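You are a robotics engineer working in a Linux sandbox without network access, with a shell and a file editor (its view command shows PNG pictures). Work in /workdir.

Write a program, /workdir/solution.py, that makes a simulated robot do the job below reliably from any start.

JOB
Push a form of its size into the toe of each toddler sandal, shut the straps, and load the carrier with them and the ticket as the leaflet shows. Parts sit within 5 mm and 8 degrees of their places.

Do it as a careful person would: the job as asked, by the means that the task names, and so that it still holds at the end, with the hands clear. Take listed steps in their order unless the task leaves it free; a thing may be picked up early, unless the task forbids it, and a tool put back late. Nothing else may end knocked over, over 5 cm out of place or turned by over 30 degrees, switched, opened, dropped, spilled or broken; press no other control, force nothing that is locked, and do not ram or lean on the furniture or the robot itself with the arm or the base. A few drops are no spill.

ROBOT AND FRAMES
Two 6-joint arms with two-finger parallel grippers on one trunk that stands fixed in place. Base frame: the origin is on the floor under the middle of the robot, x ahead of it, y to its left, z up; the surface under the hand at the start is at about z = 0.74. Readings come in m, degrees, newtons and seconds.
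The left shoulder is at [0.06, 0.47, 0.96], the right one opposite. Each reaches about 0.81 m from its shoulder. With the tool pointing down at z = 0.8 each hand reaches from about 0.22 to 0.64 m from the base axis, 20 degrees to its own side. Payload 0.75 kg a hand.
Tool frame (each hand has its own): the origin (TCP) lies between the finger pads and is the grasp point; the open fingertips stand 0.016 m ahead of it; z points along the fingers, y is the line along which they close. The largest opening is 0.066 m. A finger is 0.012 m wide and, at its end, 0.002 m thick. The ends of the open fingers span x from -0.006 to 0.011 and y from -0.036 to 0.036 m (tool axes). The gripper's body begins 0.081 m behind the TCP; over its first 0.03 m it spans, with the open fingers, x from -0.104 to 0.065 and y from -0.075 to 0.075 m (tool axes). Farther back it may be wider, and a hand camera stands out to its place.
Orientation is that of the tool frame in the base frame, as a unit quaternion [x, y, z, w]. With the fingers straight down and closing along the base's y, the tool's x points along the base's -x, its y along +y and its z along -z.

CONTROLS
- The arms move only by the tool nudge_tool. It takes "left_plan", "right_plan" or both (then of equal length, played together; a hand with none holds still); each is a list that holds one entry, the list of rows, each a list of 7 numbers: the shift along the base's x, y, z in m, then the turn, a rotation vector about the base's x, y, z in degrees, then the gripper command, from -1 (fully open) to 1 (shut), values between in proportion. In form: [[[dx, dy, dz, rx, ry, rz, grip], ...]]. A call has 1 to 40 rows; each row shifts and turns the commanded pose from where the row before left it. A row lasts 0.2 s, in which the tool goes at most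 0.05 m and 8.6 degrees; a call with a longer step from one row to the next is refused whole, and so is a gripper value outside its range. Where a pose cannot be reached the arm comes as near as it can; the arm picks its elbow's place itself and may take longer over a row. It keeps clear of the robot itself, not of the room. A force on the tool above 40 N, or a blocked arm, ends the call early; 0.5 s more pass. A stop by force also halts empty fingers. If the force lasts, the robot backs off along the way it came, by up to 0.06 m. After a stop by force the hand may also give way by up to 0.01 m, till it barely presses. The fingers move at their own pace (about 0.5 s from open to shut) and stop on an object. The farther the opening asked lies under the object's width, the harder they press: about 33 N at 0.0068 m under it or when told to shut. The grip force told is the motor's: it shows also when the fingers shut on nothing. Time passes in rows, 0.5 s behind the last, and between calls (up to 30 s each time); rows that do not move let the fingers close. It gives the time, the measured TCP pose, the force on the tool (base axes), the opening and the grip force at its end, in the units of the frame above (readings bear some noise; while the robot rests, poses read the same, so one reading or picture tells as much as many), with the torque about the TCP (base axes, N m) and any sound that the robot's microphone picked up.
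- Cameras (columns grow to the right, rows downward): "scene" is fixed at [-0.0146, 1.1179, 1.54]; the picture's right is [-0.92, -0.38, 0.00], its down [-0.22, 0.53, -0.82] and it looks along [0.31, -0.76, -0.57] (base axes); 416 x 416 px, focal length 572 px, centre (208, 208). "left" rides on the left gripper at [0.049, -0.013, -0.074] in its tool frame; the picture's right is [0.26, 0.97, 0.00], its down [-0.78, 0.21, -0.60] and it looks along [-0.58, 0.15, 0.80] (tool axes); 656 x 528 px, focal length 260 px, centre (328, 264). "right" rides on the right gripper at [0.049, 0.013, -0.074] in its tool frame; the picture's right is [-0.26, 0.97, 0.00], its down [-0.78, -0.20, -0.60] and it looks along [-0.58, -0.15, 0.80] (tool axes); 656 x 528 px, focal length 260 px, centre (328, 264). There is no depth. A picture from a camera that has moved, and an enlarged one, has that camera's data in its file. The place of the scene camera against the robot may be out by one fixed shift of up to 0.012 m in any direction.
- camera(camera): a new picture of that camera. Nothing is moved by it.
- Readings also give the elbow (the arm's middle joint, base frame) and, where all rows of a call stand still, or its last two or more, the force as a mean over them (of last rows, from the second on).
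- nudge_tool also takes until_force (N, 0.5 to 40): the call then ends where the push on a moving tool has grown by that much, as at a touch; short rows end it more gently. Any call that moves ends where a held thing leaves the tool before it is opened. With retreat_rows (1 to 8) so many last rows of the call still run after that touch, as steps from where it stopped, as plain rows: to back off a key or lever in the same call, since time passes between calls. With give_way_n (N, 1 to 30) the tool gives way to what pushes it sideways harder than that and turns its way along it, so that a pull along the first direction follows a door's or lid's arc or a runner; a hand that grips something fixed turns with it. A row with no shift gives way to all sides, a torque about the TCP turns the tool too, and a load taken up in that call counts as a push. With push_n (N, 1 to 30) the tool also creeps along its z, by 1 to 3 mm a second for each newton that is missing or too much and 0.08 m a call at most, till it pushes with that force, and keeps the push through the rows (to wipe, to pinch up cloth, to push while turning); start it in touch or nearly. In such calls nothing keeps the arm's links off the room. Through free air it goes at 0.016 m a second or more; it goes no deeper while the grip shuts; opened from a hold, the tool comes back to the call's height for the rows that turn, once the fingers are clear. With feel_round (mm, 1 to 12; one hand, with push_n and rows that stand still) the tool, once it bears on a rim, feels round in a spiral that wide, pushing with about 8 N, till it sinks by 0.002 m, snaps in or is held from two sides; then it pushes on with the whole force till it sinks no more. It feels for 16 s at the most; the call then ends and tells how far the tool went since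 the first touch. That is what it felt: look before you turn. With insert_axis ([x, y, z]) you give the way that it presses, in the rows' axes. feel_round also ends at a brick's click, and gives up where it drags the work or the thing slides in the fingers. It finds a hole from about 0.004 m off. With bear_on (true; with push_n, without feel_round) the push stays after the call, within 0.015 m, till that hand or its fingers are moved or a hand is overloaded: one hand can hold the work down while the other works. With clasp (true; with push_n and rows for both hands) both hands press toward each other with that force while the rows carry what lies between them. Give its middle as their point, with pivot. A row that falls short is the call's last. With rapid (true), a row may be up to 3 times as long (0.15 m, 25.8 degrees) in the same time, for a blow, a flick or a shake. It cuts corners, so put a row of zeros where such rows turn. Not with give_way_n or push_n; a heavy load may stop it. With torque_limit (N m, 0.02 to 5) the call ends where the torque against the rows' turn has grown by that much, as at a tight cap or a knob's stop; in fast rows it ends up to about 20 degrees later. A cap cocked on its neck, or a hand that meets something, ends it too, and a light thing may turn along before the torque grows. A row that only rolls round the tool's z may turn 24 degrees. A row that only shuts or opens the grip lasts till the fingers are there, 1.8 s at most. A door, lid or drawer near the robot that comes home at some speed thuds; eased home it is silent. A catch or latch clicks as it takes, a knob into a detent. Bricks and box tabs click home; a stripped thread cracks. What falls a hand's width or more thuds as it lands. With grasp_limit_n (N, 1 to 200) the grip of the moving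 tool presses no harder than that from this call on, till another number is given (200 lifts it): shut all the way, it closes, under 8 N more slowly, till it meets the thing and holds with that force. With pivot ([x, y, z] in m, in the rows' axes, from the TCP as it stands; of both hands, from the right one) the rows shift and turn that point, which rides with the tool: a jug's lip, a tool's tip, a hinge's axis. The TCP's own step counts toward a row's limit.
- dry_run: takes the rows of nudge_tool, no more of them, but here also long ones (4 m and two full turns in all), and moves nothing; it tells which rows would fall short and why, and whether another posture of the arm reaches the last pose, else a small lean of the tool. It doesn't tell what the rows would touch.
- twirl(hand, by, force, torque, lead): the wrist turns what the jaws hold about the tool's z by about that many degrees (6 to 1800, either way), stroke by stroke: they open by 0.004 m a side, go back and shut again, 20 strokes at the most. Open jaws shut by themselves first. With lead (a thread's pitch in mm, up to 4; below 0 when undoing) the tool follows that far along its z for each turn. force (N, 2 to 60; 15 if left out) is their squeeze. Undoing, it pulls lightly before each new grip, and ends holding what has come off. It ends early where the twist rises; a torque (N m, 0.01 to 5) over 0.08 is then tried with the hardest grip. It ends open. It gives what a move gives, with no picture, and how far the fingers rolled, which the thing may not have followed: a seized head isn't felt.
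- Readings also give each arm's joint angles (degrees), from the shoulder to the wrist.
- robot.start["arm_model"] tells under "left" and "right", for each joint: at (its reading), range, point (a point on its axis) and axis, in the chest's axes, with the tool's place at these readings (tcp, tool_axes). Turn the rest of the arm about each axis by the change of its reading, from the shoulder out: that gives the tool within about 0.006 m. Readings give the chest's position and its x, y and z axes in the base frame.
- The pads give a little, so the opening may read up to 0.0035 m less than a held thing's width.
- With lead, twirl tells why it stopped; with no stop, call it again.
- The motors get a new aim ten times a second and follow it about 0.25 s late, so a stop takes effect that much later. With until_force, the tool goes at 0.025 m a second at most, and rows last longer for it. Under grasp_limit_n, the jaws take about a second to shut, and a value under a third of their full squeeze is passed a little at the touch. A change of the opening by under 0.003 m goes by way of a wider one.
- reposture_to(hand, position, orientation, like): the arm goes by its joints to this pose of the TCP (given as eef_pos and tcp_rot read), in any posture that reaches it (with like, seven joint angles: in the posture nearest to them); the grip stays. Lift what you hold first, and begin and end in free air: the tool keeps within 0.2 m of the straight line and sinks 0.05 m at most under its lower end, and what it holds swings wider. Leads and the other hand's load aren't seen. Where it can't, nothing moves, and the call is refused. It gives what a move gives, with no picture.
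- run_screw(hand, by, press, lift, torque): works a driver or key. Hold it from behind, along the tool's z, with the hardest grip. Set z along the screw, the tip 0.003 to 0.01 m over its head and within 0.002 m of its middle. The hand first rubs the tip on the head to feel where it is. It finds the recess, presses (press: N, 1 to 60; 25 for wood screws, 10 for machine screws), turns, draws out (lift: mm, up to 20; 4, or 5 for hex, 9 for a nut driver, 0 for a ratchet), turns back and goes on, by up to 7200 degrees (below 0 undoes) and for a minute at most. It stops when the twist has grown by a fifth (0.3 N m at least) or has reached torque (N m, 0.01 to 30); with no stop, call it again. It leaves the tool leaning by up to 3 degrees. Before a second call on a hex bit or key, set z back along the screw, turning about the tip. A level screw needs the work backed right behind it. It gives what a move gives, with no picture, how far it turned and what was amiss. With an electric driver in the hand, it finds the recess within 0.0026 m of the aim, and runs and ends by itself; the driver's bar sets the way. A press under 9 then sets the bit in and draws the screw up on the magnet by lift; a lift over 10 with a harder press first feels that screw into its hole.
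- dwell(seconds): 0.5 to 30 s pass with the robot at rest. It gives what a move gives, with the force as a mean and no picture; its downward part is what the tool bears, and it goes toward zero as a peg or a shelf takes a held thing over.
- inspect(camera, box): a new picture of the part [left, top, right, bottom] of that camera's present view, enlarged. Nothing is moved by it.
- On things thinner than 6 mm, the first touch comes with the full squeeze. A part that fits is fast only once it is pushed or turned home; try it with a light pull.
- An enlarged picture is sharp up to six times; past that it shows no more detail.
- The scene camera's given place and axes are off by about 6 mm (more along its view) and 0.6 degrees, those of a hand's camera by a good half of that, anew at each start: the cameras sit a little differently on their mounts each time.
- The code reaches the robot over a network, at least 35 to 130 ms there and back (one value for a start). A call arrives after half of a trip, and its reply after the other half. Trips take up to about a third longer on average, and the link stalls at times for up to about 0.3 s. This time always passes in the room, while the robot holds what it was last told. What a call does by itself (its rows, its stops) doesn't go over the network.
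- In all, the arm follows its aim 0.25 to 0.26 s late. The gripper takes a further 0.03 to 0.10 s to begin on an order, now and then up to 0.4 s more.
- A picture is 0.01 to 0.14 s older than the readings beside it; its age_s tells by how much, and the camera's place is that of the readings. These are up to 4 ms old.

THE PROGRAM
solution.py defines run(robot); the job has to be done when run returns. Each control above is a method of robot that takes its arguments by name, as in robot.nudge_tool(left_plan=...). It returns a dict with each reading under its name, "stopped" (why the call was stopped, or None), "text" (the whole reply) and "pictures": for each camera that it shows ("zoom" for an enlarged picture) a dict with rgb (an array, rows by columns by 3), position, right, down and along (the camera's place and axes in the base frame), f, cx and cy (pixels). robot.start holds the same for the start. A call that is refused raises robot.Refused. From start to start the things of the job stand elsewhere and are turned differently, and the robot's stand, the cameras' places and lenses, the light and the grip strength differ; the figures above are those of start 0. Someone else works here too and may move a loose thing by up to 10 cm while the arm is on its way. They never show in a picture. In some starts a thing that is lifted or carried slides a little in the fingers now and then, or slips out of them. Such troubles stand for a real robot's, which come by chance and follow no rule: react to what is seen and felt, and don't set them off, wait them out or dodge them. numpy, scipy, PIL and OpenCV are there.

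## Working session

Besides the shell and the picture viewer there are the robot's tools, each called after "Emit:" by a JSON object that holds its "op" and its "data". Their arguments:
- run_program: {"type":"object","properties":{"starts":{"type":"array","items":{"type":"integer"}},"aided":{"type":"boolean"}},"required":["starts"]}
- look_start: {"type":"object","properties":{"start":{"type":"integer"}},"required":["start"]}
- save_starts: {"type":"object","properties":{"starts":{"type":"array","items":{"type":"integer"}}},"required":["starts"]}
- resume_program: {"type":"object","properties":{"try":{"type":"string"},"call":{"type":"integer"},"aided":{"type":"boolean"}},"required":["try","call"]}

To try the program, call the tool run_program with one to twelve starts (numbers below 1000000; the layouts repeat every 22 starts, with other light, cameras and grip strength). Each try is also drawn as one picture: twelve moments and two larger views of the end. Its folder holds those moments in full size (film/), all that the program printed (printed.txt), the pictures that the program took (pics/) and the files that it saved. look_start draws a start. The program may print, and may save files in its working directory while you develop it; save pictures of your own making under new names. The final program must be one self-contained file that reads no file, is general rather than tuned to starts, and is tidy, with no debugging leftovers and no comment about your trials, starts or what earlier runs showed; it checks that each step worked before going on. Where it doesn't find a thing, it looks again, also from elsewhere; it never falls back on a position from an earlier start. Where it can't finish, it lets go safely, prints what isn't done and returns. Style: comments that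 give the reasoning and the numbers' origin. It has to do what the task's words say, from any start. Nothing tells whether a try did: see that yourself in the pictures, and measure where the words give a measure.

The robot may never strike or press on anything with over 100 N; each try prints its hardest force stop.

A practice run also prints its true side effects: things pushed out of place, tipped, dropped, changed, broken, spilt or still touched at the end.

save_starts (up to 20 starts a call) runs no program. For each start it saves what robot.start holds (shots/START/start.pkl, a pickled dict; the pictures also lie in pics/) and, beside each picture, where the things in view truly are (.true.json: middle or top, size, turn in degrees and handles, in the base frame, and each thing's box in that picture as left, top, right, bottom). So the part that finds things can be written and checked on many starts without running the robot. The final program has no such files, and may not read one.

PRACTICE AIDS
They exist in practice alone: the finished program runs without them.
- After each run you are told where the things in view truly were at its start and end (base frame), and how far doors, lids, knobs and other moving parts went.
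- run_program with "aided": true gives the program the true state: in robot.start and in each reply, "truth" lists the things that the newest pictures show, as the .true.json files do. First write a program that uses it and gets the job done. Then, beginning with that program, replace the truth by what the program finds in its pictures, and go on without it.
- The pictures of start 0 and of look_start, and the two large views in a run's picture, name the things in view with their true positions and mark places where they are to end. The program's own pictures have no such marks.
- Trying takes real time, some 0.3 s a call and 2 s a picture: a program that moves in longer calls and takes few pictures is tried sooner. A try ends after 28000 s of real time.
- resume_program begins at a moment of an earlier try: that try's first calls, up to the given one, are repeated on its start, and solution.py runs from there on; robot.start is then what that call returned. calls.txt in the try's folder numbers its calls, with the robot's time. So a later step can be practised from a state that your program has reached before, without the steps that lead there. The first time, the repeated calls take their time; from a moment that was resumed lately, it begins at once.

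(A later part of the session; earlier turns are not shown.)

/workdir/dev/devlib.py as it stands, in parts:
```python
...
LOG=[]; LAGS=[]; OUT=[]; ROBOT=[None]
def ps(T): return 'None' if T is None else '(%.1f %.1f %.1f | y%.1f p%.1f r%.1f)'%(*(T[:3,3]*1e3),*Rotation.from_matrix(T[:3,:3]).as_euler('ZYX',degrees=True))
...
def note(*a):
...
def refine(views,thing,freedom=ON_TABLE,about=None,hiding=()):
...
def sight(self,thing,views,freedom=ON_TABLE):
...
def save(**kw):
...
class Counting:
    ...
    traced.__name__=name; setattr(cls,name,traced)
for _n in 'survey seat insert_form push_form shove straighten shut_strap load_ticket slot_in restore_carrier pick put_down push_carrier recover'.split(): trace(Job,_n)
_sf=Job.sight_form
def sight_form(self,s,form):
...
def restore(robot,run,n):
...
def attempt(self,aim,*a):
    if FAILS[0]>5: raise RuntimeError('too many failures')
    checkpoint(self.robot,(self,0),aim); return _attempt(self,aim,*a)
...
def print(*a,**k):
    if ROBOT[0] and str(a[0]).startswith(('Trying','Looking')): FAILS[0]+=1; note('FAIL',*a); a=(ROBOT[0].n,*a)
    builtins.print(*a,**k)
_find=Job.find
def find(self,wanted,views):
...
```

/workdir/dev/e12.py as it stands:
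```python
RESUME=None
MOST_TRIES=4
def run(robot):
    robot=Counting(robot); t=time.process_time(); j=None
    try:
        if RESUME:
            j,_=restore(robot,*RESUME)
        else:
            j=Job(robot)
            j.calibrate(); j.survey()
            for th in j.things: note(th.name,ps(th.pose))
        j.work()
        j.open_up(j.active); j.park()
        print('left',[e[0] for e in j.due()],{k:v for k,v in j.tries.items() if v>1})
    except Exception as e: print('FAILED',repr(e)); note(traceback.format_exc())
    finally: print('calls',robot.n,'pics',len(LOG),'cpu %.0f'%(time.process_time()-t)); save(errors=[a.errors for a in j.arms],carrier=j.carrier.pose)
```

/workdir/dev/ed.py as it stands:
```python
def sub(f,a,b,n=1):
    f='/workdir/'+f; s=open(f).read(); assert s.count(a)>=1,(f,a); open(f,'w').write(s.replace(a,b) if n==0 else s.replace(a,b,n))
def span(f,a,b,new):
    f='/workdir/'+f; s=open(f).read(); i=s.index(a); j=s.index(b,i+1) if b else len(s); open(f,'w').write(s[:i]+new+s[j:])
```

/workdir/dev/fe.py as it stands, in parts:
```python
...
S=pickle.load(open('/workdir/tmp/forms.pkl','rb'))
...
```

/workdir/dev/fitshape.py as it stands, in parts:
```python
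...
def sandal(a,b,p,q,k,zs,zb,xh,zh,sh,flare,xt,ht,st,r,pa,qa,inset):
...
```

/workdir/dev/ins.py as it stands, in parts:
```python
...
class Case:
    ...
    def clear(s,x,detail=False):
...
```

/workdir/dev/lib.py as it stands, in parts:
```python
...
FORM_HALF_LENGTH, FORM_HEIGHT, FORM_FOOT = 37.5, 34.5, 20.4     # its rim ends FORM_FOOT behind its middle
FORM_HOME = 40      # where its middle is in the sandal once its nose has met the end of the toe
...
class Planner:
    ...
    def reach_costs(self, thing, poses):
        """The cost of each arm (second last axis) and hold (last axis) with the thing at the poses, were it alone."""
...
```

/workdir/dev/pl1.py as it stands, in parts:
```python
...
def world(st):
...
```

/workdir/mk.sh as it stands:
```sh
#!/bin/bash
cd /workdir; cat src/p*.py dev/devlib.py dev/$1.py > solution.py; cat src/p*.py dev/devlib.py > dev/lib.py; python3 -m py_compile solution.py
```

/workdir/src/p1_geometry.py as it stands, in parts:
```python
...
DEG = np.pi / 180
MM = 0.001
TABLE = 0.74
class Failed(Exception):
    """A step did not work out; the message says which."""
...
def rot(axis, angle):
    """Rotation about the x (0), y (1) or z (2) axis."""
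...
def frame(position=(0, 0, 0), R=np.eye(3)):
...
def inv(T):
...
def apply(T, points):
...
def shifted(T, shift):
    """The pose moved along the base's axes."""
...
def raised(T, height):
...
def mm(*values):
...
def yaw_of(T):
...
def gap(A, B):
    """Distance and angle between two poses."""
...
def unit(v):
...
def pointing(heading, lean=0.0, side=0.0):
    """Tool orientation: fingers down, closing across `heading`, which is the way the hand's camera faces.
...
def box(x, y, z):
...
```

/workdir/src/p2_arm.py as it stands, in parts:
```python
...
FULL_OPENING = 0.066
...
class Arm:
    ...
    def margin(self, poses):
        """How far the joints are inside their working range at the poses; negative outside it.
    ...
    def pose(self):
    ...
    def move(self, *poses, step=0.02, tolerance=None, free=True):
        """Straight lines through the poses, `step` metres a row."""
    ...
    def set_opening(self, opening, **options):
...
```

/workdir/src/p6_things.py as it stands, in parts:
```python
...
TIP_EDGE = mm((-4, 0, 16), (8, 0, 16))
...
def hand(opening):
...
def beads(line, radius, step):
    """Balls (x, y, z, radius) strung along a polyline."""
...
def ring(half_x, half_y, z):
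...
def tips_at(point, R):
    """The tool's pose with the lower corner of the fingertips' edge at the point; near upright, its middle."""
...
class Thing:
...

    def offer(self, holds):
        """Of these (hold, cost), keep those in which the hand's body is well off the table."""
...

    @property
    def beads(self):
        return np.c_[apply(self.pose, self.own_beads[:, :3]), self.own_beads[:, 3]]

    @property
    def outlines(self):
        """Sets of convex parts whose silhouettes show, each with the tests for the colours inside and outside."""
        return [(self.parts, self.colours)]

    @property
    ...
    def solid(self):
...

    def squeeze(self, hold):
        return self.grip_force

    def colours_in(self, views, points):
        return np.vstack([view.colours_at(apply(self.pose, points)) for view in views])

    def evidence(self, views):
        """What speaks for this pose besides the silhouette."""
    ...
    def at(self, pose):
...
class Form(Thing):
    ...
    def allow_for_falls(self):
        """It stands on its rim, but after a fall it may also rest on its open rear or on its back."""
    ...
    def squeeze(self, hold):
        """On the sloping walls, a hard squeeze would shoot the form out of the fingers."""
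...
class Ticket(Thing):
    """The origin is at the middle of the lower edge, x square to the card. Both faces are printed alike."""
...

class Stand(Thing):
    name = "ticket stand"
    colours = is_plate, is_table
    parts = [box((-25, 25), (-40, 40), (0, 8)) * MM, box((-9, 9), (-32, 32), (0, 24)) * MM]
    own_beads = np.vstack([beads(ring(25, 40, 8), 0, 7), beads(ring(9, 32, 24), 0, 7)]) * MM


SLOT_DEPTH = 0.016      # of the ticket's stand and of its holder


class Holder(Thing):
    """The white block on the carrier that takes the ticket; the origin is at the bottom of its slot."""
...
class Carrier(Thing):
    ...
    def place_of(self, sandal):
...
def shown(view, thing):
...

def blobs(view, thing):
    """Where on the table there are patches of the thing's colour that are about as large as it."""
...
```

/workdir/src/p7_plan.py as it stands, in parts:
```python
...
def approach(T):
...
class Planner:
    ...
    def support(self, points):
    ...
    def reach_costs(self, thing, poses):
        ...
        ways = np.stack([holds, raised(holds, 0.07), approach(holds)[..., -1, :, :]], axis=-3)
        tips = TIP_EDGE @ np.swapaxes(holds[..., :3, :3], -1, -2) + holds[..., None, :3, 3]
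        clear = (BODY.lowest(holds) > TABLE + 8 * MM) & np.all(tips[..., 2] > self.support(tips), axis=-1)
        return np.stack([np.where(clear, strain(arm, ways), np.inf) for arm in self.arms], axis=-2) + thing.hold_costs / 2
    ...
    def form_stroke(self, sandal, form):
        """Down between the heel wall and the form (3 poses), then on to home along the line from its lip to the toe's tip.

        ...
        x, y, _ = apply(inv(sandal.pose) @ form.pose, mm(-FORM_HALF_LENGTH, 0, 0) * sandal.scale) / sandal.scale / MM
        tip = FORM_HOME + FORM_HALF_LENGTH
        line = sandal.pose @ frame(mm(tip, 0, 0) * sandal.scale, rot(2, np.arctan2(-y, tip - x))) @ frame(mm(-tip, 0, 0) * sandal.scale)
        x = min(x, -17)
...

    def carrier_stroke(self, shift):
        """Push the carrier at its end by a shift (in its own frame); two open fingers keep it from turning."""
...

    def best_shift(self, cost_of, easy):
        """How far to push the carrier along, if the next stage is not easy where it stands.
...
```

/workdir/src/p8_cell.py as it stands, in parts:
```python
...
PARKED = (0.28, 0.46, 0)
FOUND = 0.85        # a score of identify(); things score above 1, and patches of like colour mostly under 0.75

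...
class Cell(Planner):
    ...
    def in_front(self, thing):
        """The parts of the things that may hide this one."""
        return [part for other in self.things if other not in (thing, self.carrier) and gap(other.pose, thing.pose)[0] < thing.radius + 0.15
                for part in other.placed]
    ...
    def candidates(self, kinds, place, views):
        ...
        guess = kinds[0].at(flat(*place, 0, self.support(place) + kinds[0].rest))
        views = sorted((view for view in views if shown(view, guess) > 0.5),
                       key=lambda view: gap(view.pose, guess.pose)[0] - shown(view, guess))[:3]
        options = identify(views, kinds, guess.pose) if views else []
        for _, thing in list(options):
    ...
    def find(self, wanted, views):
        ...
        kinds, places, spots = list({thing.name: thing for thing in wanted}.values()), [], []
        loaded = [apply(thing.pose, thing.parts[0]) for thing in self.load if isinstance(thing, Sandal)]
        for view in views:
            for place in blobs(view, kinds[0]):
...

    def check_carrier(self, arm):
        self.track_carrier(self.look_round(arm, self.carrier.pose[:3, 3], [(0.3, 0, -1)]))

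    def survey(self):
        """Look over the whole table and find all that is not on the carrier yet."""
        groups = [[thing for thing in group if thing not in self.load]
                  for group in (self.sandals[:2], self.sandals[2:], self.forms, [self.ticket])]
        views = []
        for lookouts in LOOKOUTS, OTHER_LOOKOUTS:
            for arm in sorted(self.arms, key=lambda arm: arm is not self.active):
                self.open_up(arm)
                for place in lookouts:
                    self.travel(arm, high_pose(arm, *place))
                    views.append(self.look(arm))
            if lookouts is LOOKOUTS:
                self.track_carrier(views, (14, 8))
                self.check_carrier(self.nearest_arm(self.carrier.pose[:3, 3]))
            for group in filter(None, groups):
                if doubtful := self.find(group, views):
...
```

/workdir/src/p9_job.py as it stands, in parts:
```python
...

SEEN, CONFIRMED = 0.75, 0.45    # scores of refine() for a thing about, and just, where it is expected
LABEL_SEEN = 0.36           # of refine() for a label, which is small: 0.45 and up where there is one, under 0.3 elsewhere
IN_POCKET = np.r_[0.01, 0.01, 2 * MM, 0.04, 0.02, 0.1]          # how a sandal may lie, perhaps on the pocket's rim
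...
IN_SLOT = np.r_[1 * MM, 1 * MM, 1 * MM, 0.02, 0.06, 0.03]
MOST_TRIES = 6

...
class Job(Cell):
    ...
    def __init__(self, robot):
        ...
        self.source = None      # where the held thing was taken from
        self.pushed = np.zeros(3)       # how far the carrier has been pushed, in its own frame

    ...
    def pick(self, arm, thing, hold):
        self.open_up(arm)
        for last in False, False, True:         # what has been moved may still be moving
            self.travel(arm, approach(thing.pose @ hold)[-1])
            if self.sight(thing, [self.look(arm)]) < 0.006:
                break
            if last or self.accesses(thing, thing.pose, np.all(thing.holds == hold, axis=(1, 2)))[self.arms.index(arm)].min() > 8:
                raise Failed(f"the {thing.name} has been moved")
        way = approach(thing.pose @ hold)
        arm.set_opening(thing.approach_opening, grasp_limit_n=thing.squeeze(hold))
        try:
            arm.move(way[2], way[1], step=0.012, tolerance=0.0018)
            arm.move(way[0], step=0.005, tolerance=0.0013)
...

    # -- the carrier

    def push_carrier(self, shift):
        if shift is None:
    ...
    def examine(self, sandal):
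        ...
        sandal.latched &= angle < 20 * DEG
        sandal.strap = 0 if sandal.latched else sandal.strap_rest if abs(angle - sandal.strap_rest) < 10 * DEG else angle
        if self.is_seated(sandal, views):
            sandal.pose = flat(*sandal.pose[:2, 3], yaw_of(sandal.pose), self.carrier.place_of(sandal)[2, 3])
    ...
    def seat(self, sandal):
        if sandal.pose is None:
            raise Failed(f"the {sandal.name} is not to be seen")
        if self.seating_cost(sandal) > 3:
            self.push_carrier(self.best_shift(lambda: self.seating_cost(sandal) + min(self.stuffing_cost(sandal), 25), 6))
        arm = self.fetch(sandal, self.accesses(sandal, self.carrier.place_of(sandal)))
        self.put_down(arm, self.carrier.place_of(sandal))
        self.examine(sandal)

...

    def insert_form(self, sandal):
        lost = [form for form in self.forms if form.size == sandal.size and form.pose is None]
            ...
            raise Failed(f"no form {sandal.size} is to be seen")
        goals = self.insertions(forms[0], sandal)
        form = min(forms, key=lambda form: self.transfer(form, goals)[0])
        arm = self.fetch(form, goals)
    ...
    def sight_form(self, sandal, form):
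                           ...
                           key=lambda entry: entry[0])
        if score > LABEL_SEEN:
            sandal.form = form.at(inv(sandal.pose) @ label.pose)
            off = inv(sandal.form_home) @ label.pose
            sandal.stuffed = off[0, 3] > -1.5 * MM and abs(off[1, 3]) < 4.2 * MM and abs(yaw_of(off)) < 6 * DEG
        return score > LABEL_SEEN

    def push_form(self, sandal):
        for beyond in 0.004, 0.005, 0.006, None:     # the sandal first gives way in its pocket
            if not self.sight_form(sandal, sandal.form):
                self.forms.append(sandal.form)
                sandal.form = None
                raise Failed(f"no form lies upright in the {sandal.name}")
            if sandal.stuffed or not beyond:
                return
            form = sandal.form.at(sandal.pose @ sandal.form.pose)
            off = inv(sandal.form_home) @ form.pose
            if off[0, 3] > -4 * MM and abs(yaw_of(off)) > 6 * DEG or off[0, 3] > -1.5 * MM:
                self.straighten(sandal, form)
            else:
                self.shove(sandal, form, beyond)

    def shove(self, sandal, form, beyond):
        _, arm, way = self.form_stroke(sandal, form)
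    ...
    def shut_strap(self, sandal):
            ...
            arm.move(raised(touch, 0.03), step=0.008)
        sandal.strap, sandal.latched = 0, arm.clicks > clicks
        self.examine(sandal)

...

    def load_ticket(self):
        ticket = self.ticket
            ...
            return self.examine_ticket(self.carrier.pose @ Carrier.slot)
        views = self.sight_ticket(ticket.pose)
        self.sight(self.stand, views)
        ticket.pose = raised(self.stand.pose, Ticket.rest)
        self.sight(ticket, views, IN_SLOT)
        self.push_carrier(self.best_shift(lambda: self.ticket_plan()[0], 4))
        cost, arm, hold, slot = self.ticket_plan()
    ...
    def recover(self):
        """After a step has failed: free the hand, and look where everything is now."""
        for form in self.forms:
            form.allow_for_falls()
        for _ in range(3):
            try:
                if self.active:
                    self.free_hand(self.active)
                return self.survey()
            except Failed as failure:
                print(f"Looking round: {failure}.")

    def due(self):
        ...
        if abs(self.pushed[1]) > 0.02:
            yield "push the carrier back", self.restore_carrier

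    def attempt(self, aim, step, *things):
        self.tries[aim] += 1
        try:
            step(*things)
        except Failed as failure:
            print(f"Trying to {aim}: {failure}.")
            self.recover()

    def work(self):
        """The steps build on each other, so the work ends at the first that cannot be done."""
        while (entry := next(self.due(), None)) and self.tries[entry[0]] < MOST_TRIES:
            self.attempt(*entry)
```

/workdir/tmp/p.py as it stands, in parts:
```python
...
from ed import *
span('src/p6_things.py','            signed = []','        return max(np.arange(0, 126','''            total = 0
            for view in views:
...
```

```bash
cd /workdir && cat dev/tk2.py dev/pl1.py && sed -n 1,145p src/p1_geometry.py | grep -A3 -E "^def (pointing|flat|raised|backed|shifted|gap|between|tilt_of|yaw_of|wrap|box)" | grep -v "^--" | grep -v '^$'
```

```text
from pl1 import *
P=world(12)
for s in P.sandals: s.pose=P.carrier.place_of(s); s.strap=0; P.load.append(s)
P.forms=[]
t=P.ticket; picks=P.accesses(t,t.pose); rc=P.reach_costs(t,t.pose)
print(ps(t.pose),ps(P.carrier.pose))
def desc(i):
    h=t.holds[i]; z=h[:3,2]; y=h[:3,1]
    return 'lean%.0f skew%.0f z%.0f'%(np.arccos(-z[2])/DEG, np.arctan(y[0]/y[1])/DEG, h[2,3]*1e3)
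for i in np.argsort(rc[1])[:8]: print(desc(i),rc[1,i],picks[1,i])
for L in 0,25,50,75,100,130:
  for sl in 0,-.25,-.5:
    sh=mm(sl,-1,0)*L
    c=P.carrier_stroke(sh)[0] if L else 0
    with P.supposing():
        P.move_carrier(P.carrier.pose@frame(sh))
        pl=P.carrier.pose@Carrier.slot
        r=P.reach_costs(t,pl); a=P.accesses(t,pl)
        i=a[1].argmin()
        print(L,sl,'stroke %.1f'%c,'plan %.1f'%P.ticket_plan()[0],'reach',r.min(axis=1).round(1),'acc',a.min(axis=1).round(1),desc(i),'reach+pick %.1f'%(r+picks).min())
import sys; sys.path.insert(0,'/workdir/dev'); sys.path.insert(0,'/workdir')
from lib import *
import json,glob,time
class Rb: pass
def mkarm(name,st=8):
    r=Rb(); r.start=pickle.load(open(f'/workdir/shots/{st%22}/start.pkl','rb')); return Arm(r,name)
def layout(st):
    th={}
    for f in glob.glob(f'/workdir/shots/{st}/pics/*.true.json'):
        for t in json.load(open(f))['things']: th[(t['name'],tuple(t['centre']))]=t
    out={}
    for (n,_),t in sorted(th.items()):
        if 'yaw' not in t: continue
        T=flat(t['centre'][0],t['centre'][1],(t['yaw']+90)*DEG)
        if 'toddler sandal' in n and 'strap' not in n: T=T@frame(pos(7*(1 if 'pink' in n else .895),0,0))
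        out.setdefault(n,[]).append(T)
    return out
def world(st):
    Y=layout(st); P=Planner([mkarm('left',st),mkarm('right',st)]); P.carrier.pose=Y['sandal carrier'][0]
    for s in P.sandals: s.pose=Y[f"{'pink' if s.size==24 else 'yellow'} {'left' if s.foot>0 else 'right'} toddler sandal"][0]
    for f,T in zip(P.forms,Y['large toe form']+Y['small toe form']): f.pose=T
    P.stand.pose=Y['lot ticket'][0]; P.ticket.pose=raised(P.stand.pose,.0075)
    P.leaflet_foot=P.carrier.beads[:,0].max()+.015
    P.floor=np.vstack([t.beads[:,:2] for t in [P.carrier]+P.sandals+P.forms if t.pose is not None])
    return P
def carry(P,th,goals):
    out=''
    for _ in range(3):
        c,arm,hold,stop=P.transfer(th,goals); out+=' %s%.1f'%(arm.name[0],c)+('L%d%s'%(round(np.arctan2(hold[0,2],-hold[2,2])/DEG),'t'*int(hold[0,0]>0)) if isinstance(th,Form) else '')
        if stop is None: return out
        out+='>(%.2f %.2f%s)'%(stop[0,3],stop[1,3],'p' if tilt_of(stop)>.1 else 'c'*int(stop[2,3]>.745)); th.pose=stop
    return out+'!!'
def shift(P,f,easy):
    d=P.best_shift(f,easy)
    if d is None: return np.zeros(3)
    P.move_carrier(P.carrier.pose@frame(d)); return d
if __name__=='__main__':
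  for st in map(int,sys.argv[1:]):
    P=world(st); tot=0; t=time.time()
    for s in P.sandals:
        c0=P.seating_cost(s); d=shift(P,lambda:P.seating_cost(s)+min(P.stuffing_cost(s),15),6) if c0>3 else np.zeros(3); tot+=d; line='%2d %s %4.1f'%(st,s.name[7:],c0)
        if d.any(): line+=' SHIFT%s->%.1f'%((d[:2]*1e3).round(),P.seating_cost(s))
        line+=carry(P,s,P.accesses(s,P.carrier.place_of(s))); s.pose=P.carrier.place_of(s); P.load.append(s)
        c0=P.stuffing_cost(s); d=shift(P,lambda:P.stuffing_cost(s),6.5); tot+=d
        if d.any(): line+=' | %.1f SHIFT%s'%(c0,(d[:2]*1e3).round())
        F=[f for f in P.forms if f.size==s.size and f not in P.load and f.pose is not None] or [Form(s.size,flat(.33,0,0))]; G=P.insertions(F[0],s)
        f=min(F,key=lambda f:P.transfer(f,G)[0]); line+=' | ins%.1f'%G.min()+carry(P,f,G)
        f.pose=s.pose@frame(mm(-9,0,FOOTBED*s.scale)); P.load.append(f); line+=' push%.1f'%P.form_stroke(s,f)[0]
        f.pose=s.form_home; line+=' strap%.1f'%P.strap_stroke(s)[0]; s.strap=0
        print(line,flush=True)
    c0=P.ticket_plan()[0]; d=shift(P,lambda:P.ticket_plan()[0],4); tot+=d
    print('%2d ticket %.1f shift %s -> %.1f; total %s back %.1f  %.0fs'%(st,c0,(d[:2]*1e3).round(),P.ticket_plan()[0],(tot[:2]*1e3).round(),P.carrier_stroke(-tot)[0] if abs(tot[1])>.001 else 0,time.time()-t),flush=True)
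def flat(x, y, yaw, z=TABLE):
    """Pose of a thing that stands level."""
    return frame((x, y, z), rot(2, yaw))
def shifted(T, shift):
    """The pose moved along the base's axes."""
    return frame(shift) @ T
def raised(T, height):
    return shifted(T, (0, 0, height))
def backed(T, distance):
    """The tool's pose drawn back along its fingers."""
    return T @ frame((0, 0, -distance))
def yaw_of(T):
    return np.arctan2(T[1, 0], T[0, 0])
def tilt_of(T):
    return np.arccos(np.clip(T[2, 2], -1, 1))
def wrap(angle):
    return (angle + np.pi) % (2 * np.pi) - np.pi
def gap(A, B):
    """Distance and angle between two poses."""
    cosine = (np.sum(A[:3, :3] * B[:3, :3]) - 1) / 2
    return np.linalg.norm(A[:3, 3] - B[:3, 3]), np.arccos(np.clip(cosine, -1, 1))
def between(A, B, share):
    turn = log_rot(B[:3, :3] @ A[:3, :3].T)
    return frame(A[:3, 3] + share * (B[:3, 3] - A[:3, 3]), exp_rot(share * turn) @ A[:3, :3])
def pointing(heading, lean=0.0, side=0.0):
    """Tool orientation: fingers down, closing across `heading`, which is the way the hand's camera faces.
    The fingertips are then swung by `lean` toward the heading and by `side` to the left of it.
def box(x, y, z):
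    return np.array(list(itertools.product(x, y, z)), float)
```

```bash
cd /workdir && cat > tmp/edit1.py <<'EOF'
import sys; sys.path.insert(0,'dev')
from ed import *
# things
sub('src/p6_things.py','''class Stand(Thing):
    name = "ticket stand"
    colours = is_plate, is_table
    parts = [box((-25, 25), (-40, 40), (0, 8)) * MM, box((-9, 9), (-32, 32), (0, 24)) * MM]
    own_beads = np.vstack([beads(ring(25, 40, 8), 0, 7), beads(ring(9, 32, 24), 0, 7)]) * MM
''','''class Stand(Thing):
    name, approach_opening, grip_force, held_opening = "ticket stand", 0.036, 200, (0.012, 0.021)
    colours = is_plate, is_table
    parts = [box((-25, 25), (-40, 40), (0, 8)) * MM, box((-9, 9), (-32, 32), (0, 24)) * MM]
    own_beads = np.vstack([beads(ring(25, 40, 8), 0, 7), beads(ring(9, 32, 24), 0, 7)]) * MM

    def __init__(self):
        # Across the block, from either end, with a finger on each side of the ticket.
        self.offer((tips_at(mm(0, -end * short, 13), pointing(end * np.pi / 2, lean * DEG)), abs(lean - 30) / 40 + short / 20)
                   for end in (1, -1) for short in (0, 8, 16) for lean in range(20, 61, 5))
''')
sub('src/p6_things.py','''    def squeeze(self, hold):
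        return self.grip_force
''','''    def squeeze(self, hold):
        return self.grip_force

    def tire_of(self, hold):
        """A hold is only needed again if it has failed, so the next try should lean toward another."""
        self.hold_costs = self.hold_costs + 0.7 * np.all(self.holds == hold, axis=(1, 2))
''')
# plan
sub('src/p7_plan.py','''        tips = TIP_EDGE @ np.swapaxes(holds[..., :3, :3], -1, -2) + holds[..., None, :3, 3]
''','''        tips = np.vstack([TIP_EDGE + (0, side * (thing.approach_opening / 2 + 2 * MM), 0) for side in (1, -1)])
        tips = tips @ np.swapaxes(holds[..., :3, :3], -1, -2) + holds[..., None, :3, 3]
''')
sub('src/p7_plan.py','''then on to home along the line from its lip to the toe's tip.''','''then on to home, aiming at the sandal's axis under the toe cap.''')
sub('src/p7_plan.py','''        tip = FORM_HOME + FORM_HALF_LENGTH
''','''        tip = FORM_HOME + FORM_HALF_LENGTH / 2
''')
sub('src/p7_plan.py','''    def carrier_stroke(self, shift):''','''    def clearing_stroke(self, form):
        """Push a form that the fingers cannot get round out into the open: (cost, arm, poses, shift)."""
        on_table = np.all(self.support(apply(form.pose, form.rim)) == TABLE)
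        others = self.obstacles(form) if on_table else np.vstack([self.obstacles(form, self.carrier), self.carrier.holder_beads])
        room, options = min(form.solid.room(form.pose, others), 0) - MM, []
        for heading, length in itertools.product(range(0, 360, 30), (0.03, 0.05, 0.08)):
            shift = length * rot(2, yaw_of(form.pose) + heading * DEG)[:, 0]
            swept = np.array([shifted(form.pose, share * shift) for share in np.linspace(0.2, 1, 5)])
            if within(self.floor, swept[-1, :2, 3], 0) and form.solid.room(swept, others).min() > room:
                cost = self.accesses(form, self.laid(form.at(swept[-1])).pose).min()
                options.append((cost + 20 * length + abs(np.sin(heading * DEG)), shift))    # pushed from the side, it tends to turn
        best = np.inf, None, None, None
        for cost, shift in sorted(options, key=lambda option: option[0])[:8]:
            if cost < best[0]:
                centre, along = apply(form.pose, form.middle), unit(shift)
                start = centre - along * (np.max((centre - form.beads[:, :3]) @ along) + 0.008)
                start[2] = self.support(np.linspace(start, centre + shift)).max() + 0.006
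                ways = tip_ways(frame(start), mm(*box([0], [0], (90, 60, 35, 15, 0))),
                                slants(range(0, 360, 30), range(-20, 41, 10), (-15, 0, 15)))
                effort, arm, way = self.stroke(*ways, 0, self.obstacles(near=form.pose), shift + 0.008 * along)
                best = min(best, (cost + effort, arm, way, shift), key=lambda option: option[0])
        return best

    def carrier_stroke(self, shift):''')
sub('src/p7_plan.py','''    def best_shift(self, cost_of, easy):''','''    def stand_plan(self):
        """A better place for a stand whose ticket is too far or too askew to be taken safely: (arm, hold, pose), or None.

        It stays well within the 5 cm and 30 degrees by which things may be out of place.
        """
        stand, ticket = self.stand, self.ticket
        best, plan = self.accesses(ticket, ticket.pose).min(), None
        picks = self.accesses(stand, stand.pose)
        for heading, length, turn in itertools.product(range(90, 271, 30), (0.018, 0.033), (0, -10, 10, -20, 20)) if best > 4 else []:
            with self.supposing():
                stand.pose = shifted(stand.pose @ frame(R=rot(2, turn * DEG)), length * rot(2, heading * DEG)[:, 0])
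                ticket.pose = raised(stand.pose, Ticket.rest)
                if stand.solid.room(stand.pose, self.obstacles(stand, ticket)) > 0.006:
                    costs = picks + self.accesses(stand, stand.pose, np.isfinite(picks))
                    arm, index = np.unravel_index(costs.argmin(), costs.shape)
                    if (cost := costs.min() / 2 + 20 * length + self.accesses(ticket, ticket.pose).min()) < best:
                        best, plan = cost, (self.arms[arm], stand.holds[index], stand.pose)
        return plan

    def best_shift(self, cost_of, easy):''')
# cell
sub('src/p8_cell.py','''        """The parts of the things that may hide this one."""
''','''        """The parts of the things that may hide this one. The ticket stands above all but the block that holds it."""
        if thing is self.ticket:
            return Holder().at(thing.pose).placed
''')
sub('src/p8_cell.py','''FOUND = 0.85 ''','''SEEN, CONFIRMED = 0.75, 0.45    # scores of refine() for a thing about, and just, where it is expected
FOUND = 0.85 ''')
sub('src/p9_job.py','''SEEN, CONFIRMED = 0.75, 0.45    # scores of refine() for a thing about, and just, where it is expected
''','')
sub('src/p8_cell.py','''        loaded = [apply(thing.pose, thing.parts[0]) for thing in self.load if isinstance(thing, Sandal)]
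''','''        loaded = [apply(sandal.pose, sandal.parts[0]) for sandal in self.sandals
                  if sandal in self.load or sandal.form and sandal.pose is not None and sandal not in wanted]
''')
sub('src/p8_cell.py','''    def check_carrier(self, arm):
        self.track_carrier(self.look_round(arm, self.carrier.pose[:3, 3], [(0.3, 0, -1)]))

    def survey(self):
        """Look over the whole table and find all that is not on the carrier yet."""
        groups = [[thing for thing in group if thing not in self.load]
                  for group in (self.sandals[:2], self.sandals[2:], self.forms, [self.ticket])]
        views = []
''','''    def check_carrier(self, arm):
        views = self.look_round(arm, self.carrier.pose[:3, 3], [(0.3, 0, -1)])
        self.track_carrier(views)
        return views

    def check_load(self, views):
        """Strike from the load what the views do not show in its place."""
        for thing in list(self.load):
            if near := best_views(views, thing)[:2]:
                score, seen = refine(near, thing, hiding=self.in_front(thing))
                if score < CONFIRMED or gap(seen.pose, thing.pose)[0] > 0.008:
                    self.load.remove(thing)

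    def survey(self):
        """Look over the whole table and find all that is not in its place on the carrier."""
        groups, views = [self.sandals[:2], self.sandals[2:], self.forms, [self.ticket]], []
''')
sub('src/p8_cell.py','''                self.check_carrier(self.nearest_arm(self.carrier.pose[:3, 3]))
            for group''','''                self.check_load(views + self.check_carrier(self.nearest_arm(self.carrier.pose[:3, 3])))
                groups = [[thing for thing in group if thing not in self.load] for group in groups]
            for group''')
sub('src/p8_cell.py','''        views = sorted((view for view in views if shown(view, guess) > 0.5),
                       key=lambda view: gap(view.pose, guess.pose)[0] - shown(view, guess))[:3]
''','''        views = best_views(views, guess)[:3]
''')
sub('src/p6_things.py','''def blobs(view, thing):''','''def best_views(views, thing):
    """Those of the views that show most of the thing, the fullest and nearest first."""
    return sorted((view for view in views if shown(view, thing) > 0.5), key=lambda view: gap(view.pose, thing.pose)[0] - shown(view, thing))


def blobs(view, thing):''')
# job
sub('src/p9_job.py','MOST_TRIES = 6','MOST_TRIES = 10')
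sub('src/p9_job.py','''        way = approach(thing.pose @ hold)
        arm.set_opening(thing.approach_opening, grasp_limit_n=thing.squeeze(hold))
''','''        way = approach(thing.pose @ hold)
        thing.tire_of(hold)
        arm.set_opening(thing.approach_opening, grasp_limit_n=thing.squeeze(hold))
''')
sub('src/p9_job.py','''        sandal.strap = 0 if sandal.latched else sandal.strap_rest if abs(angle - sandal.strap_rest) < 10 * DEG else angle
''','''        sandal.strap = 0 if angle < 20 * DEG else angle if angle < 55 * DEG else sandal.strap_rest      # a raised strap springs to its rest
''')
sub('src/p9_job.py','''            raise Failed(f"the {sandal.name} is not to be seen")
''','''            raise Failed(f"the {sandal.name} is not to be seen")
        if gap(sandal.pose, self.carrier.place_of(sandal))[0] < 0.02:       # a second look, before it is taken out again
            self.examine(sandal)
            if sandal in self.load:
                return
''')
sub('src/p9_job.py','''        goals = self.insertions(forms[0], sandal)
''','''        if min(self.accesses(form, form.pose).min() for form in forms) > 8 and any(map(self.clear, forms)):
            return
        goals = self.insertions(forms[0], sandal)
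''')
sub('src/p9_job.py','''    def insert_form(self, sandal):''','''    def clear(self, form):
        """Push a form out into the open. Returns whether there was a way."""
        _, arm, way, shift = self.clearing_stroke(form)
        if arm is None:
            return False
        self.reach_down(arm, 0, way)
        touch = first_touch(hand(0), way[-1], unit(shift), form.beads)
        arm.move(touch, shifted(touch, shift), step=0.004, free=False)
        arm.move(shifted(touch, shift - 0.012 * unit(shift)), step=0.008)
        form.pose = self.laid(form.at(shifted(form.pose, shift))).pose
        self.recover()
        return True

    def insert_form(self, sandal):''')
sub('src/p9_job.py','''    # -- the carrier

''','''    def reach_down(self, arm, opening, way, step=0.008, tolerance=0.0015):
        """Bring the empty fingers to the first of the poses, and on through the others."""
        self.open_up(arm)
        if opening < FULL_OPENING:
            arm.set_opening(opening)
        self.travel(arm, way[0])
        arm.move(*way[1:], step=step, tolerance=tolerance)

    # -- the carrier

''')
sub('src/p9_job.py','''        self.open_up(arm)
        self.travel(arm, way[0])
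        arm.move(*way[1:-1], step=0.012, tolerance=0.0015)
''','''        self.reach_down(arm, FULL_OPENING, way[:-1], 0.012)
''')
sub('src/p9_job.py','''        self.open_up(arm)
        arm.set_opening(PUSHING_OPENING)
        self.travel(arm, way[0])
        arm.move(way[1], step=0.006, tolerance=0.0013)
''','''        self.reach_down(arm, PUSHING_OPENING, way[:2], 0.006, 0.0013)
''')
sub('src/p9_job.py','''        self.open_up(arm)
        arm.set_opening(0)
        self.travel(arm, way[0])
        arm.move(way[1], step=0.006, tolerance=0.001)
''','''        self.reach_down(arm, 0, way[:2], 0.006, 0.001)
''')
sub('src/p9_job.py','''        self.open_up(arm)
        arm.set_opening(0)
        self.travel(arm, way[0])
        arm.move(way[1], step=0.008, tolerance=0.0015)
''','''        self.reach_down(arm, 0, way[:2])
''')
sub('src/p9_job.py','''        sandal.strap, sandal.latched = 0, arm.clicks > clicks
''','''        # A strap that lay shut already and does not click under the deepest press had caught before.
        sandal.strap, sandal.latched = 0, arm.clicks > clicks or sandal.strap == 0
''')
span('src/p9_job.py','''        if score > LABEL_SEEN:
''','''    def shove(''','''        if score > LABEL_SEEN:
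            sandal.form = form.at(inv(sandal.pose) @ label.pose)
        return score > LABEL_SEEN

    def push_form(self, sandal):
        """The limits leave a margin for the error of the measurement; in the end, the best that can be had will do."""
        for beyond in 0.004, 0.005, 0.006, 0.006, 0.006, 0.006, None:       # the sandal first gives way in its pocket
            if not self.sight_form(sandal, sandal.form):
                self.forms.append(sandal.form)
                sandal.form = None
                raise Failed(f"no form lies upright in the {sandal.name}")
            short, aside, turn = sandal.form_errors
            sandal.stuffed = short < 1.5 * MM and aside < 4.2 * MM and turn < 6 * DEG or not beyond and short < 5 * MM
            if sandal.stuffed or not beyond:
                return
            form = sandal.form.at(sandal.pose @ sandal.form.pose)
            if short < 1.5 * MM or short < 4 * MM and turn > 6 * DEG:
                self.straighten(sandal, form)
            else:
                self.shove(sandal, form, beyond)

''')
sub('src/p6_things.py','''    @property
    def outlines(self):
        """The yellow pair's''','''    @property
    def form_errors(self):
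        """How far its form is short of home, off its axis, and turned."""
        x, y, _ = self.form.pose[:3, 3]
        return FORM_HOME * self.scale * MM - x, abs(y), abs(yaw_of(self.form.pose))

    @property
    def outlines(self):
        """The yellow pair's''')
sub('src/p9_job.py','''        views = self.sight_ticket(ticket.pose)
        self.sight(self.stand, views)
        ticket.pose = raised(self.stand.pose, Ticket.rest)
        self.sight(ticket, views, IN_SLOT)
        self.push_carrier''','''        self.sight_stand()
        if not self.stand_moved and (plan := self.stand_plan()):
            self.move_stand(*plan)
            self.sight_stand()
        self.push_carrier''')
sub('src/p9_job.py','''    def load_ticket(self):''','''    def sight_stand(self):
        views = self.sight_ticket(self.ticket.pose)
        self.sight(self.stand, views)
        self.ticket.pose = raised(self.stand.pose, Ticket.rest)
        self.sight(self.ticket, views, IN_SLOT)

    def move_stand(self, arm, hold, pose):
        self.pick(arm, self.stand, hold)
        self.ticket.pose = None         # it rides along, and is no obstacle
        self.put_down(arm, pose, look=False)
        self.ticket.pose, self.stand_moved = raised(pose, Ticket.rest), True

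    def load_ticket(self):''')
sub('src/p9_job.py','''        self.pushed = np.zeros(3) ''','''        self.stand_moved = False
        self.pushed = np.zeros(3) ''')
span('src/p9_job.py','''    def attempt(self, aim''',None,'''    def attempt(self, aim, step, *things):
        self.tries[aim] += 1
        try:
            step(*things)
        except TROUBLES as failure:
            print(f"Trying to {aim}: {failure}.")
            self.recover()

    def begin(self):
        for last in False, False, True:
            try:
                self.calibrate()
                break
            except TROUBLES as failure:
                if last:
                    raise
                print(f"Calibrating: {failure}.")
        self.recover()

    def inspect_load(self):
        """A last look from each hand."""
        load = len(self.load)
        self.check_load([view for arm in self.arms for view in self.check_carrier(arm)])
        if len(self.load) < load:
            raise Failed("not all of the load is in its place")
        self.inspected = True

    def work(self):
        """The steps build on each other, so the work ends at the first that cannot be done."""
        while (entry := next(self.due(), None)) and self.tries[entry[0]] < MOST_TRIES:
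            self.attempt(*entry)

    def finish(self):
        """Leave the hands empty and clear, and tell what is not done."""
        with contextlib.suppress(*TROUBLES):
            if self.active:
                self.free_hand(self.active)
                self.park()
        undone = [aim for aim, *_ in self.due()]
        undone += [f"set the form straight in the {sandal.name}" for sandal in self.sandals
                   if sandal.stuffed and np.any(np.greater(sandal.form_errors, (5 * MM, 5 * MM, 8 * DEG)))]
        print(f"Not done: {'; '.join(undone)}." if undone else "The carrier is loaded.")


def run(robot):
    job = Job(robot)
    try:
        job.begin()
        job.work()
    except TROUBLES as failure:
        print(f"Giving up: {failure}.")
    job.finish()
''')
sub('src/p9_job.py','''            yield "push the carrier back", self.restore_carrier
''','''            yield "push the carrier back", self.restore_carrier
        if not self.inspected:
            yield "check the load", self.inspect_load
''')
sub('src/p9_job.py','self.stand_moved = False','self.stand_moved = self.inspected = False')
sub('src/p9_job.py','''            except Failed as failure:
                print(f"Looking round: {failure}.")''','''            except TROUBLES as failure:
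                print(f"Looking round: {failure}.")''')
sub('src/p9_job.py','''        for form in self.forms:
            form.allow_for_falls()
        for _ in range(3):
            try:
                if self.active:
                    self.free_hand(self.active)
                return self.survey()''','''        for _ in range(3):
            try:
                if self.active:
                    self.free_hand(self.active)
                return self.survey()''')
sub('src/p9_job.py','''            print(f"Trying to {aim}: {failure}.")
            self.recover()''','''            print(f"Trying to {aim}: {failure}.")
            for form in self.forms:
                form.allow_for_falls()
            self.recover()''')
sub('src/p9_job.py','''        """After a step has failed: free the hand, and look where everything is now."""''','''        """Free the hand, and look where everything is now."""''')
sub('src/p9_job.py','MOST_TRIES = 10\n','MOST_TRIES = 10\nTROUBLES = Failed, ValueError       # the latter comes of a fit or a choice that has nothing to go by\n')
# dev
sub('dev/devlib.py',"load_ticket slot_in restore_carrier","load_ticket clear move_stand slot_in restore_carrier")
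sub('dev/devlib.py','''_find=Job.find''','''_cl=Job.check_load
def check_load(self,views):
    _last.clear(); L=list(self.load); _cl(self,views)
    if L: note('   load',[t.name for t in L if t not in self.load],*['%.2f'%e[0] for e in _last],'of',len(L))
Job.check_load=check_load
_find=Job.find''')
sub('dev/devlib.py',"if FAILS[0]>5:","if FAILS[0]>7:")
open('dev/e12.py','w').write('''RESUME=None
MOST_TRIES=5
def run(robot):
    robot=Counting(robot); t=time.process_time(); j=None
    try:
        if RESUME:
            j,_=restore(robot,*RESUME)
        else:
            j=Job(robot)
            j.begin()
            for th in j.things: note(th.name,ps(th.pose))
        j.work()
        j.finish()
    except Exception as e: print('FAILED',repr(e)); note(traceback.format_exc())
    finally: print('calls',robot.n,'pics',len(LOG),'cpu %.0f'%(time.process_time()-t)); save(errors=[a.errors for a in j.arms],carrier=j.carrier.pose)
''')
sub('dev/devlib.py',"FAILS[0]+=1; note('FAIL',*a);","FAILS[0]+=1; note('FAIL',*a); (sys.exc_info()[0] is not Failed) and note(traceback.format_exc());")
EOF
python3 tmp/edit1.py && ./mk.sh e12 && cat > dev/st1.py <<'EOF'
from pl1 import *
for st in map(int,sys.argv[1:]):
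    P=world(st)
    for s in P.sandals: s.pose=P.carrier.place_of(s); s.strap=0; P.load.append(s)
    P.forms=[]; t=time.time()
    a=P.accesses(P.ticket,P.ticket.pose).min(); plan=P.stand_plan(); line='%d stand %s pick %.1f'%(st,ps(P.stand.pose),a)
    if plan:
        line+=' standpick %.1f -> %s hold %s'%(P.accesses(P.stand,P.stand.pose).min(),ps(plan[2]),ps(plan[1])); P.stand.pose=plan[2]; P.ticket.pose=raised(plan[2],.0075)
        line+=' pick %.1f'%P.accesses(P.ticket,P.ticket.pose).min()
        d=shift(P,lambda:P.ticket_plan()[0],4); c,arm,h,_=P.ticket_plan(); line+=' shift %s plan %.1f %s'%((d*1e3).round(),c,ps(h))
    print(line,'%.0fs'%(time.time()-t),flush=True)
EOF
cd dev && export OMP_NUM_THREADS=1 && python3 st1.py $(seq 0 21)
```

```text
0 stand (741.0 -185.0 740.0 | y32.0 p0.0 r0.0) pick 0.8 0s
1 stand (737.0 -292.0 740.0 | y5.0 p0.0 r0.0) pick 0.3 0s
2 stand (676.0 -394.0 740.0 | y23.0 p0.0 r0.0) pick 0.3 0s
3 stand (667.0 -333.0 740.0 | y5.0 p0.0 r0.0) pick 0.3 0s
4 stand (782.0 -310.0 740.0 | y28.0 p0.0 r0.0) pick 1.0 0s
5 stand (575.0 -313.0 740.0 | y-31.0 p0.0 r0.0) pick 0.2 0s
6 stand (616.0 -460.0 740.0 | y36.0 p0.0 r0.0) pick 0.2 0s
7 stand (699.0 -248.0 740.0 | y-10.0 p0.0 r0.0) pick 0.3 0s
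8 stand (689.0 -251.0 740.0 | y-35.0 p0.0 r0.0) pick 0.8 0s
9 stand (744.0 -322.0 740.0 | y-33.0 p0.0 r0.0) pick 1.2 0s
10 stand (649.0 -228.0 740.0 | y-19.0 p0.0 r0.0) pick 0.2 0s
11 stand (697.0 -396.0 740.0 | y25.0 p0.0 r0.0) pick 0.2 0s
12 stand (727.0 -188.0 740.0 | y-32.0 p0.0 r0.0) pick 6.0 1s
13 stand (731.0 -297.0 740.0 | y37.0 p0.0 r0.0) pick 0.3 0s
14 stand (740.0 -372.0 740.0 | y13.0 p0.0 r0.0) pick 0.2 0s
15 stand (674.0 -365.0 740.0 | y-10.0 p0.0 r0.0) pick 0.2 0s
16 stand (731.0 -313.0 740.0 | y4.0 p0.0 r0.0) pick 0.3 0s
17 stand (699.0 -472.0 740.0 | y20.0 p0.0 r0.0) pick 0.2 0s
18 stand (669.0 -265.0 740.0 | y31.0 p0.0 r0.0) pick 0.2 0s
19 stand (738.0 -294.0 740.0 | y20.0 p0.0 r0.0) pick 0.3 0s
20 stand (685.0 -209.0 740.0 | y-12.0 p0.0 r0.0) pick 0.3 0s
21 stand (736.0 -228.0 740.0 | y5.0 p0.0 r0.0) pick 0.5 0s
```

```bash
cd /workdir/dev && export OMP_NUM_THREADS=1 && cat > st2.py <<'EOF'
from pl1 import *
P=world(12)
for s in P.sandals: s.pose=P.carrier.place_of(s); s.strap=0; P.load.append(s)
P.forms=[]; S=P.stand
print(ps(P.carrier.pose),len(S.holds))
rc=P.reach_costs(S,S.pose); a=P.accesses(S,S.pose)
for i,h in enumerate(S.holds):
    if h[1,2]>0:
        W=approach(S.pose@h)
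        print(ps(h),'margin',(P.arms[1].margin(W)/DEG).round(1),'%.1f %.1f'%(rc[1,i],a[1,i]),[(t.name[:11],round(1e3*hand(.036).room(W,t.beads,.012).min(),1)) for t in P.things if hand(.036).room(W,t.beads,.012).min()<.008])
EOF
python3 st2.py
```

```text
(564.0 116.0 740.0 | y7.0 p0.0 r0.0) 42
(0.0 2.0 30.8 | y-90.0 p20.0 r-180.0) margin [-57.3 -57.3 -57.3 -57.3] inf inf [('ticket stan', np.float64(6.1)), ('ticket', np.float64(5.7))]
(0.0 0.5 30.9 | y-90.0 p25.0 r-180.0) margin [-57.3 -57.3 -57.3 -57.3] inf inf [('ticket stan', np.float64(6.0)), ('ticket', np.float64(5.9))]
(-0.0 -1.1 30.9 | y-90.0 p30.0 r-180.0) margin [-57.3 -57.3 -57.3 -57.3] inf inf [('ticket stan', np.float64(5.9)), ('ticket', np.float64(6.7))]
(-0.0 -2.6 30.7 | y-90.0 p35.0 r-180.0) margin [-57.3 -57.3 -57.3 -57.3] inf inf [('ticket stan', np.float64(5.7)), ('ticket', np.float64(8.0))]
(-0.0 -4.2 30.4 | y-90.0 p40.0 r180.0) margin [-57.3 -57.3 -57.3  -2.4] inf inf [('ticket stan', np.float64(5.6))]
(-0.0 -5.7 30.0 | y-90.0 p45.0 r180.0) margin [-57.3 -57.3 -57.3   2.9] inf inf [('ticket stan', np.float64(5.4))]
(-0.0 -7.1 29.4 | y-90.0 p50.0 r180.0) margin [-11.5  -9.3  -7.3   5.2] inf inf [('ticket stan', np.float64(5.4))]
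(0.0 -6.0 30.8 | y-90.0 p20.0 r-180.0) margin [-57.3 -57.3 -57.3 -57.3] inf inf [('ticket stan', np.float64(6.2))]
(0.0 -7.5 30.9 | y-90.0 p25.0 r-180.0) margin [-57.3 -57.3 -57.3 -57.3] inf inf [('ticket stan', np.float64(6.1))]
(-0.0 -9.1 30.9 | y-90.0 p30.0 r-180.0) margin [-57.3 -57.3 -57.3 -57.3] inf inf [('ticket stan', np.float64(6.0))]
(-0.0 -10.6 30.7 | y-90.0 p35.0 r-180.0) margin [-57.3 -57.3 -57.3 -57.3] inf inf [('ticket stan', np.float64(5.9))]
(-0.0 -12.2 30.4 | y-90.0 p40.0 r180.0) margin [-57.3 -57.3 -57.3   1.3] inf inf [('ticket stan', np.float64(5.8))]
(-0.0 -13.7 30.0 | y-90.0 p45.0 r180.0) margin [-57.3 -11.3  -9.1   5. ] inf inf [('ticket stan', np.float64(5.6))]
(-0.0 -15.1 29.4 | y-90.0 p50.0 r180.0) margin [-7.4 -5.6 -3.9  6.8] inf inf [('ticket stan', np.float64(5.5))]
(0.0 -14.0 30.8 | y-90.0 p20.0 r-180.0) margin [-57.3 -57.3 -57.3 -57.3] inf inf [('ticket stan', np.float64(6.4))]
(0.0 -15.5 30.9 | y-90.0 p25.0 r-180.0) margin [-57.3 -57.3 -57.3 -57.3] inf inf [('ticket stan', np.float64(6.3))]
(-0.0 -17.1 30.9 | y-90.0 p30.0 r-180.0) margin [-57.3 -57.3 -57.3 -57.3] inf inf [('ticket stan', np.float64(6.2))]
(-0.0 -18.6 30.7 | y-90.0 p35.0 r-180.0) margin [-57.3 -57.3 -57.3  -3.1] inf inf [('ticket stan', np.float64(6.1))]
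(-0.0 -20.2 30.4 | y-90.0 p40.0 r180.0) margin [-57.3 -57.3 -57.3   4. ] inf inf [('ticket stan', np.float64(6.0))]
(-0.0 -21.7 30.0 | y-90.0 p45.0 r180.0) margin [-7.6 -5.9 -4.3  6.9] inf inf [('ticket stan', np.float64(5.9))]
(-0.0 -23.1 29.4 | y-90.0 p50.0 r180.0) margin [-4.6 -3.  -1.3  8.4] inf inf [('ticket stan', np.float64(5.8))]
```

```bash
cd /workdir && python3 - <<'EOF'
import sys; sys.path.insert(0,'dev')
from ed import *
sub('src/p6_things.py','''tips_at(mm(0, -end * short, 13), pointing(end * np.pi / 2, lean * DEG)), abs(lean - 30) / 40 + short / 20)
                   for end in (1, -1) for short in (0, 8, 16) for lean in range(20, 61, 5))''','''tips_at(mm(0, -end * short, 15), pointing(end * np.pi / 2, lean * DEG)), abs(lean - 30) / 40 + short / 20)
                   for end in (1, -1) for short in (0, 10, 16, 20, 23) for lean in range(22, 56, 3))''')
EOF
./mk.sh e12; cd dev; export OMP_NUM_THREADS=1; python3 st2.py | grep -v "inf inf" ; python3 st2.py | tail -3;  python3 st1.py 12
```

```text
(564.0 116.0 740.0 | y7.0 p0.0 r0.0) 110
(-0.0 -29.0 31.9 | y-90.0 p46.0 r180.0) margin [-3.9 -2.4 -0.8  8.9] inf inf [('ticket stan', np.float64(6.4))]
(-0.0 -29.8 31.5 | y-90.0 p49.0 r180.0) margin [-2.7 -1.1  0.5  9.6] inf inf [('ticket stan', np.float64(6.3))]
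(-0.0 -30.7 31.2 | y-90.0 p52.0 r180.0) margin [-2.  -0.4  1.3 10. ] inf inf [('ticket stan', np.float64(6.3))]
12 stand (727.0 -188.0 740.0 | y-32.0 p0.0 r0.0) pick 6.0 1s
```

```bash
cd /workdir/dev && python3 - <<'EOF'
import pickle,numpy as np,glob
s=pickle.load(open('/workdir/shots/12/start.pkl','rb')); print(s['arm_model']['right']['range'])
for f in sorted(glob.glob('/workdir/runs/055_*/log.pkl'))+sorted(glob.glob('/workdir/runs/049_start12/log.pkl')):
    D=pickle.load(open(f,'rb')); Q=np.array([l['q'] for l in D['lags']])*57.3
    print(f[14:26],Q.min(0).round(),Q.max(0).round(),[(e[:3]*57.3).round(1).tolist() for e in D['errors']])
EOF
```

```text
[[-175.0, 175.0], [-104.0, 70.0], [0.0, 0.0], [2.0, 178.0], [-175.0, 175.0], [-105.0, 126.0], [-175.0, 175.0]]
055_start1/l [   1.  -26.   29.  -66.   27. -141.] [ 56.  61. 113.  34. 106. 151.] [[0.6, 0.1, 0.0], [0.4, 0.3, -0.3]]
055_start10/ [   2.  -26.   34.  -43.   27. -114.] [ 94.  58. 140.  35. 102. 157.] [[0.1, 0.0, 0.0], [0.2, -0.2, 0.1]]
055_start20/ [  -8.  -26.   24.  -60.   25. -165.] [ 83.  63. 136.  60. 113. 163.] [[0.1, -0.1, -0.2], [-0.8, -0.3, 0.3]]
055_start3/l [  -9.  -26.   23.  -72.   14. -167.] [ 64.  68. 121.  43. 101. 139.] [[-0.1, 0.1, 0.2], [-0.1, 0.1, -0.7]]
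055_start45/ [   1.  -26.   26.  -91.   15. -162.] [ 69.  67. 134.  62. 106. 154.] [[0.6, 0.2, -0.1], [0.4, 0.3, -0.3]]
055_start7/l [  -4.  -26.   27.  -67.   12. -166.] [ 72.  66. 133.  46. 103. 149.] [[-0.6, -0.2, -0.1], [1.3, 0.2, -0.7]]
049_start12/ [  -7.  -27.   25.  -76.   20. -157.] [ 66.  67. 131.  59. 107. 151.] [[0.2, -0.7, 0.1], [1.1, 0.5, -0.9]]
```

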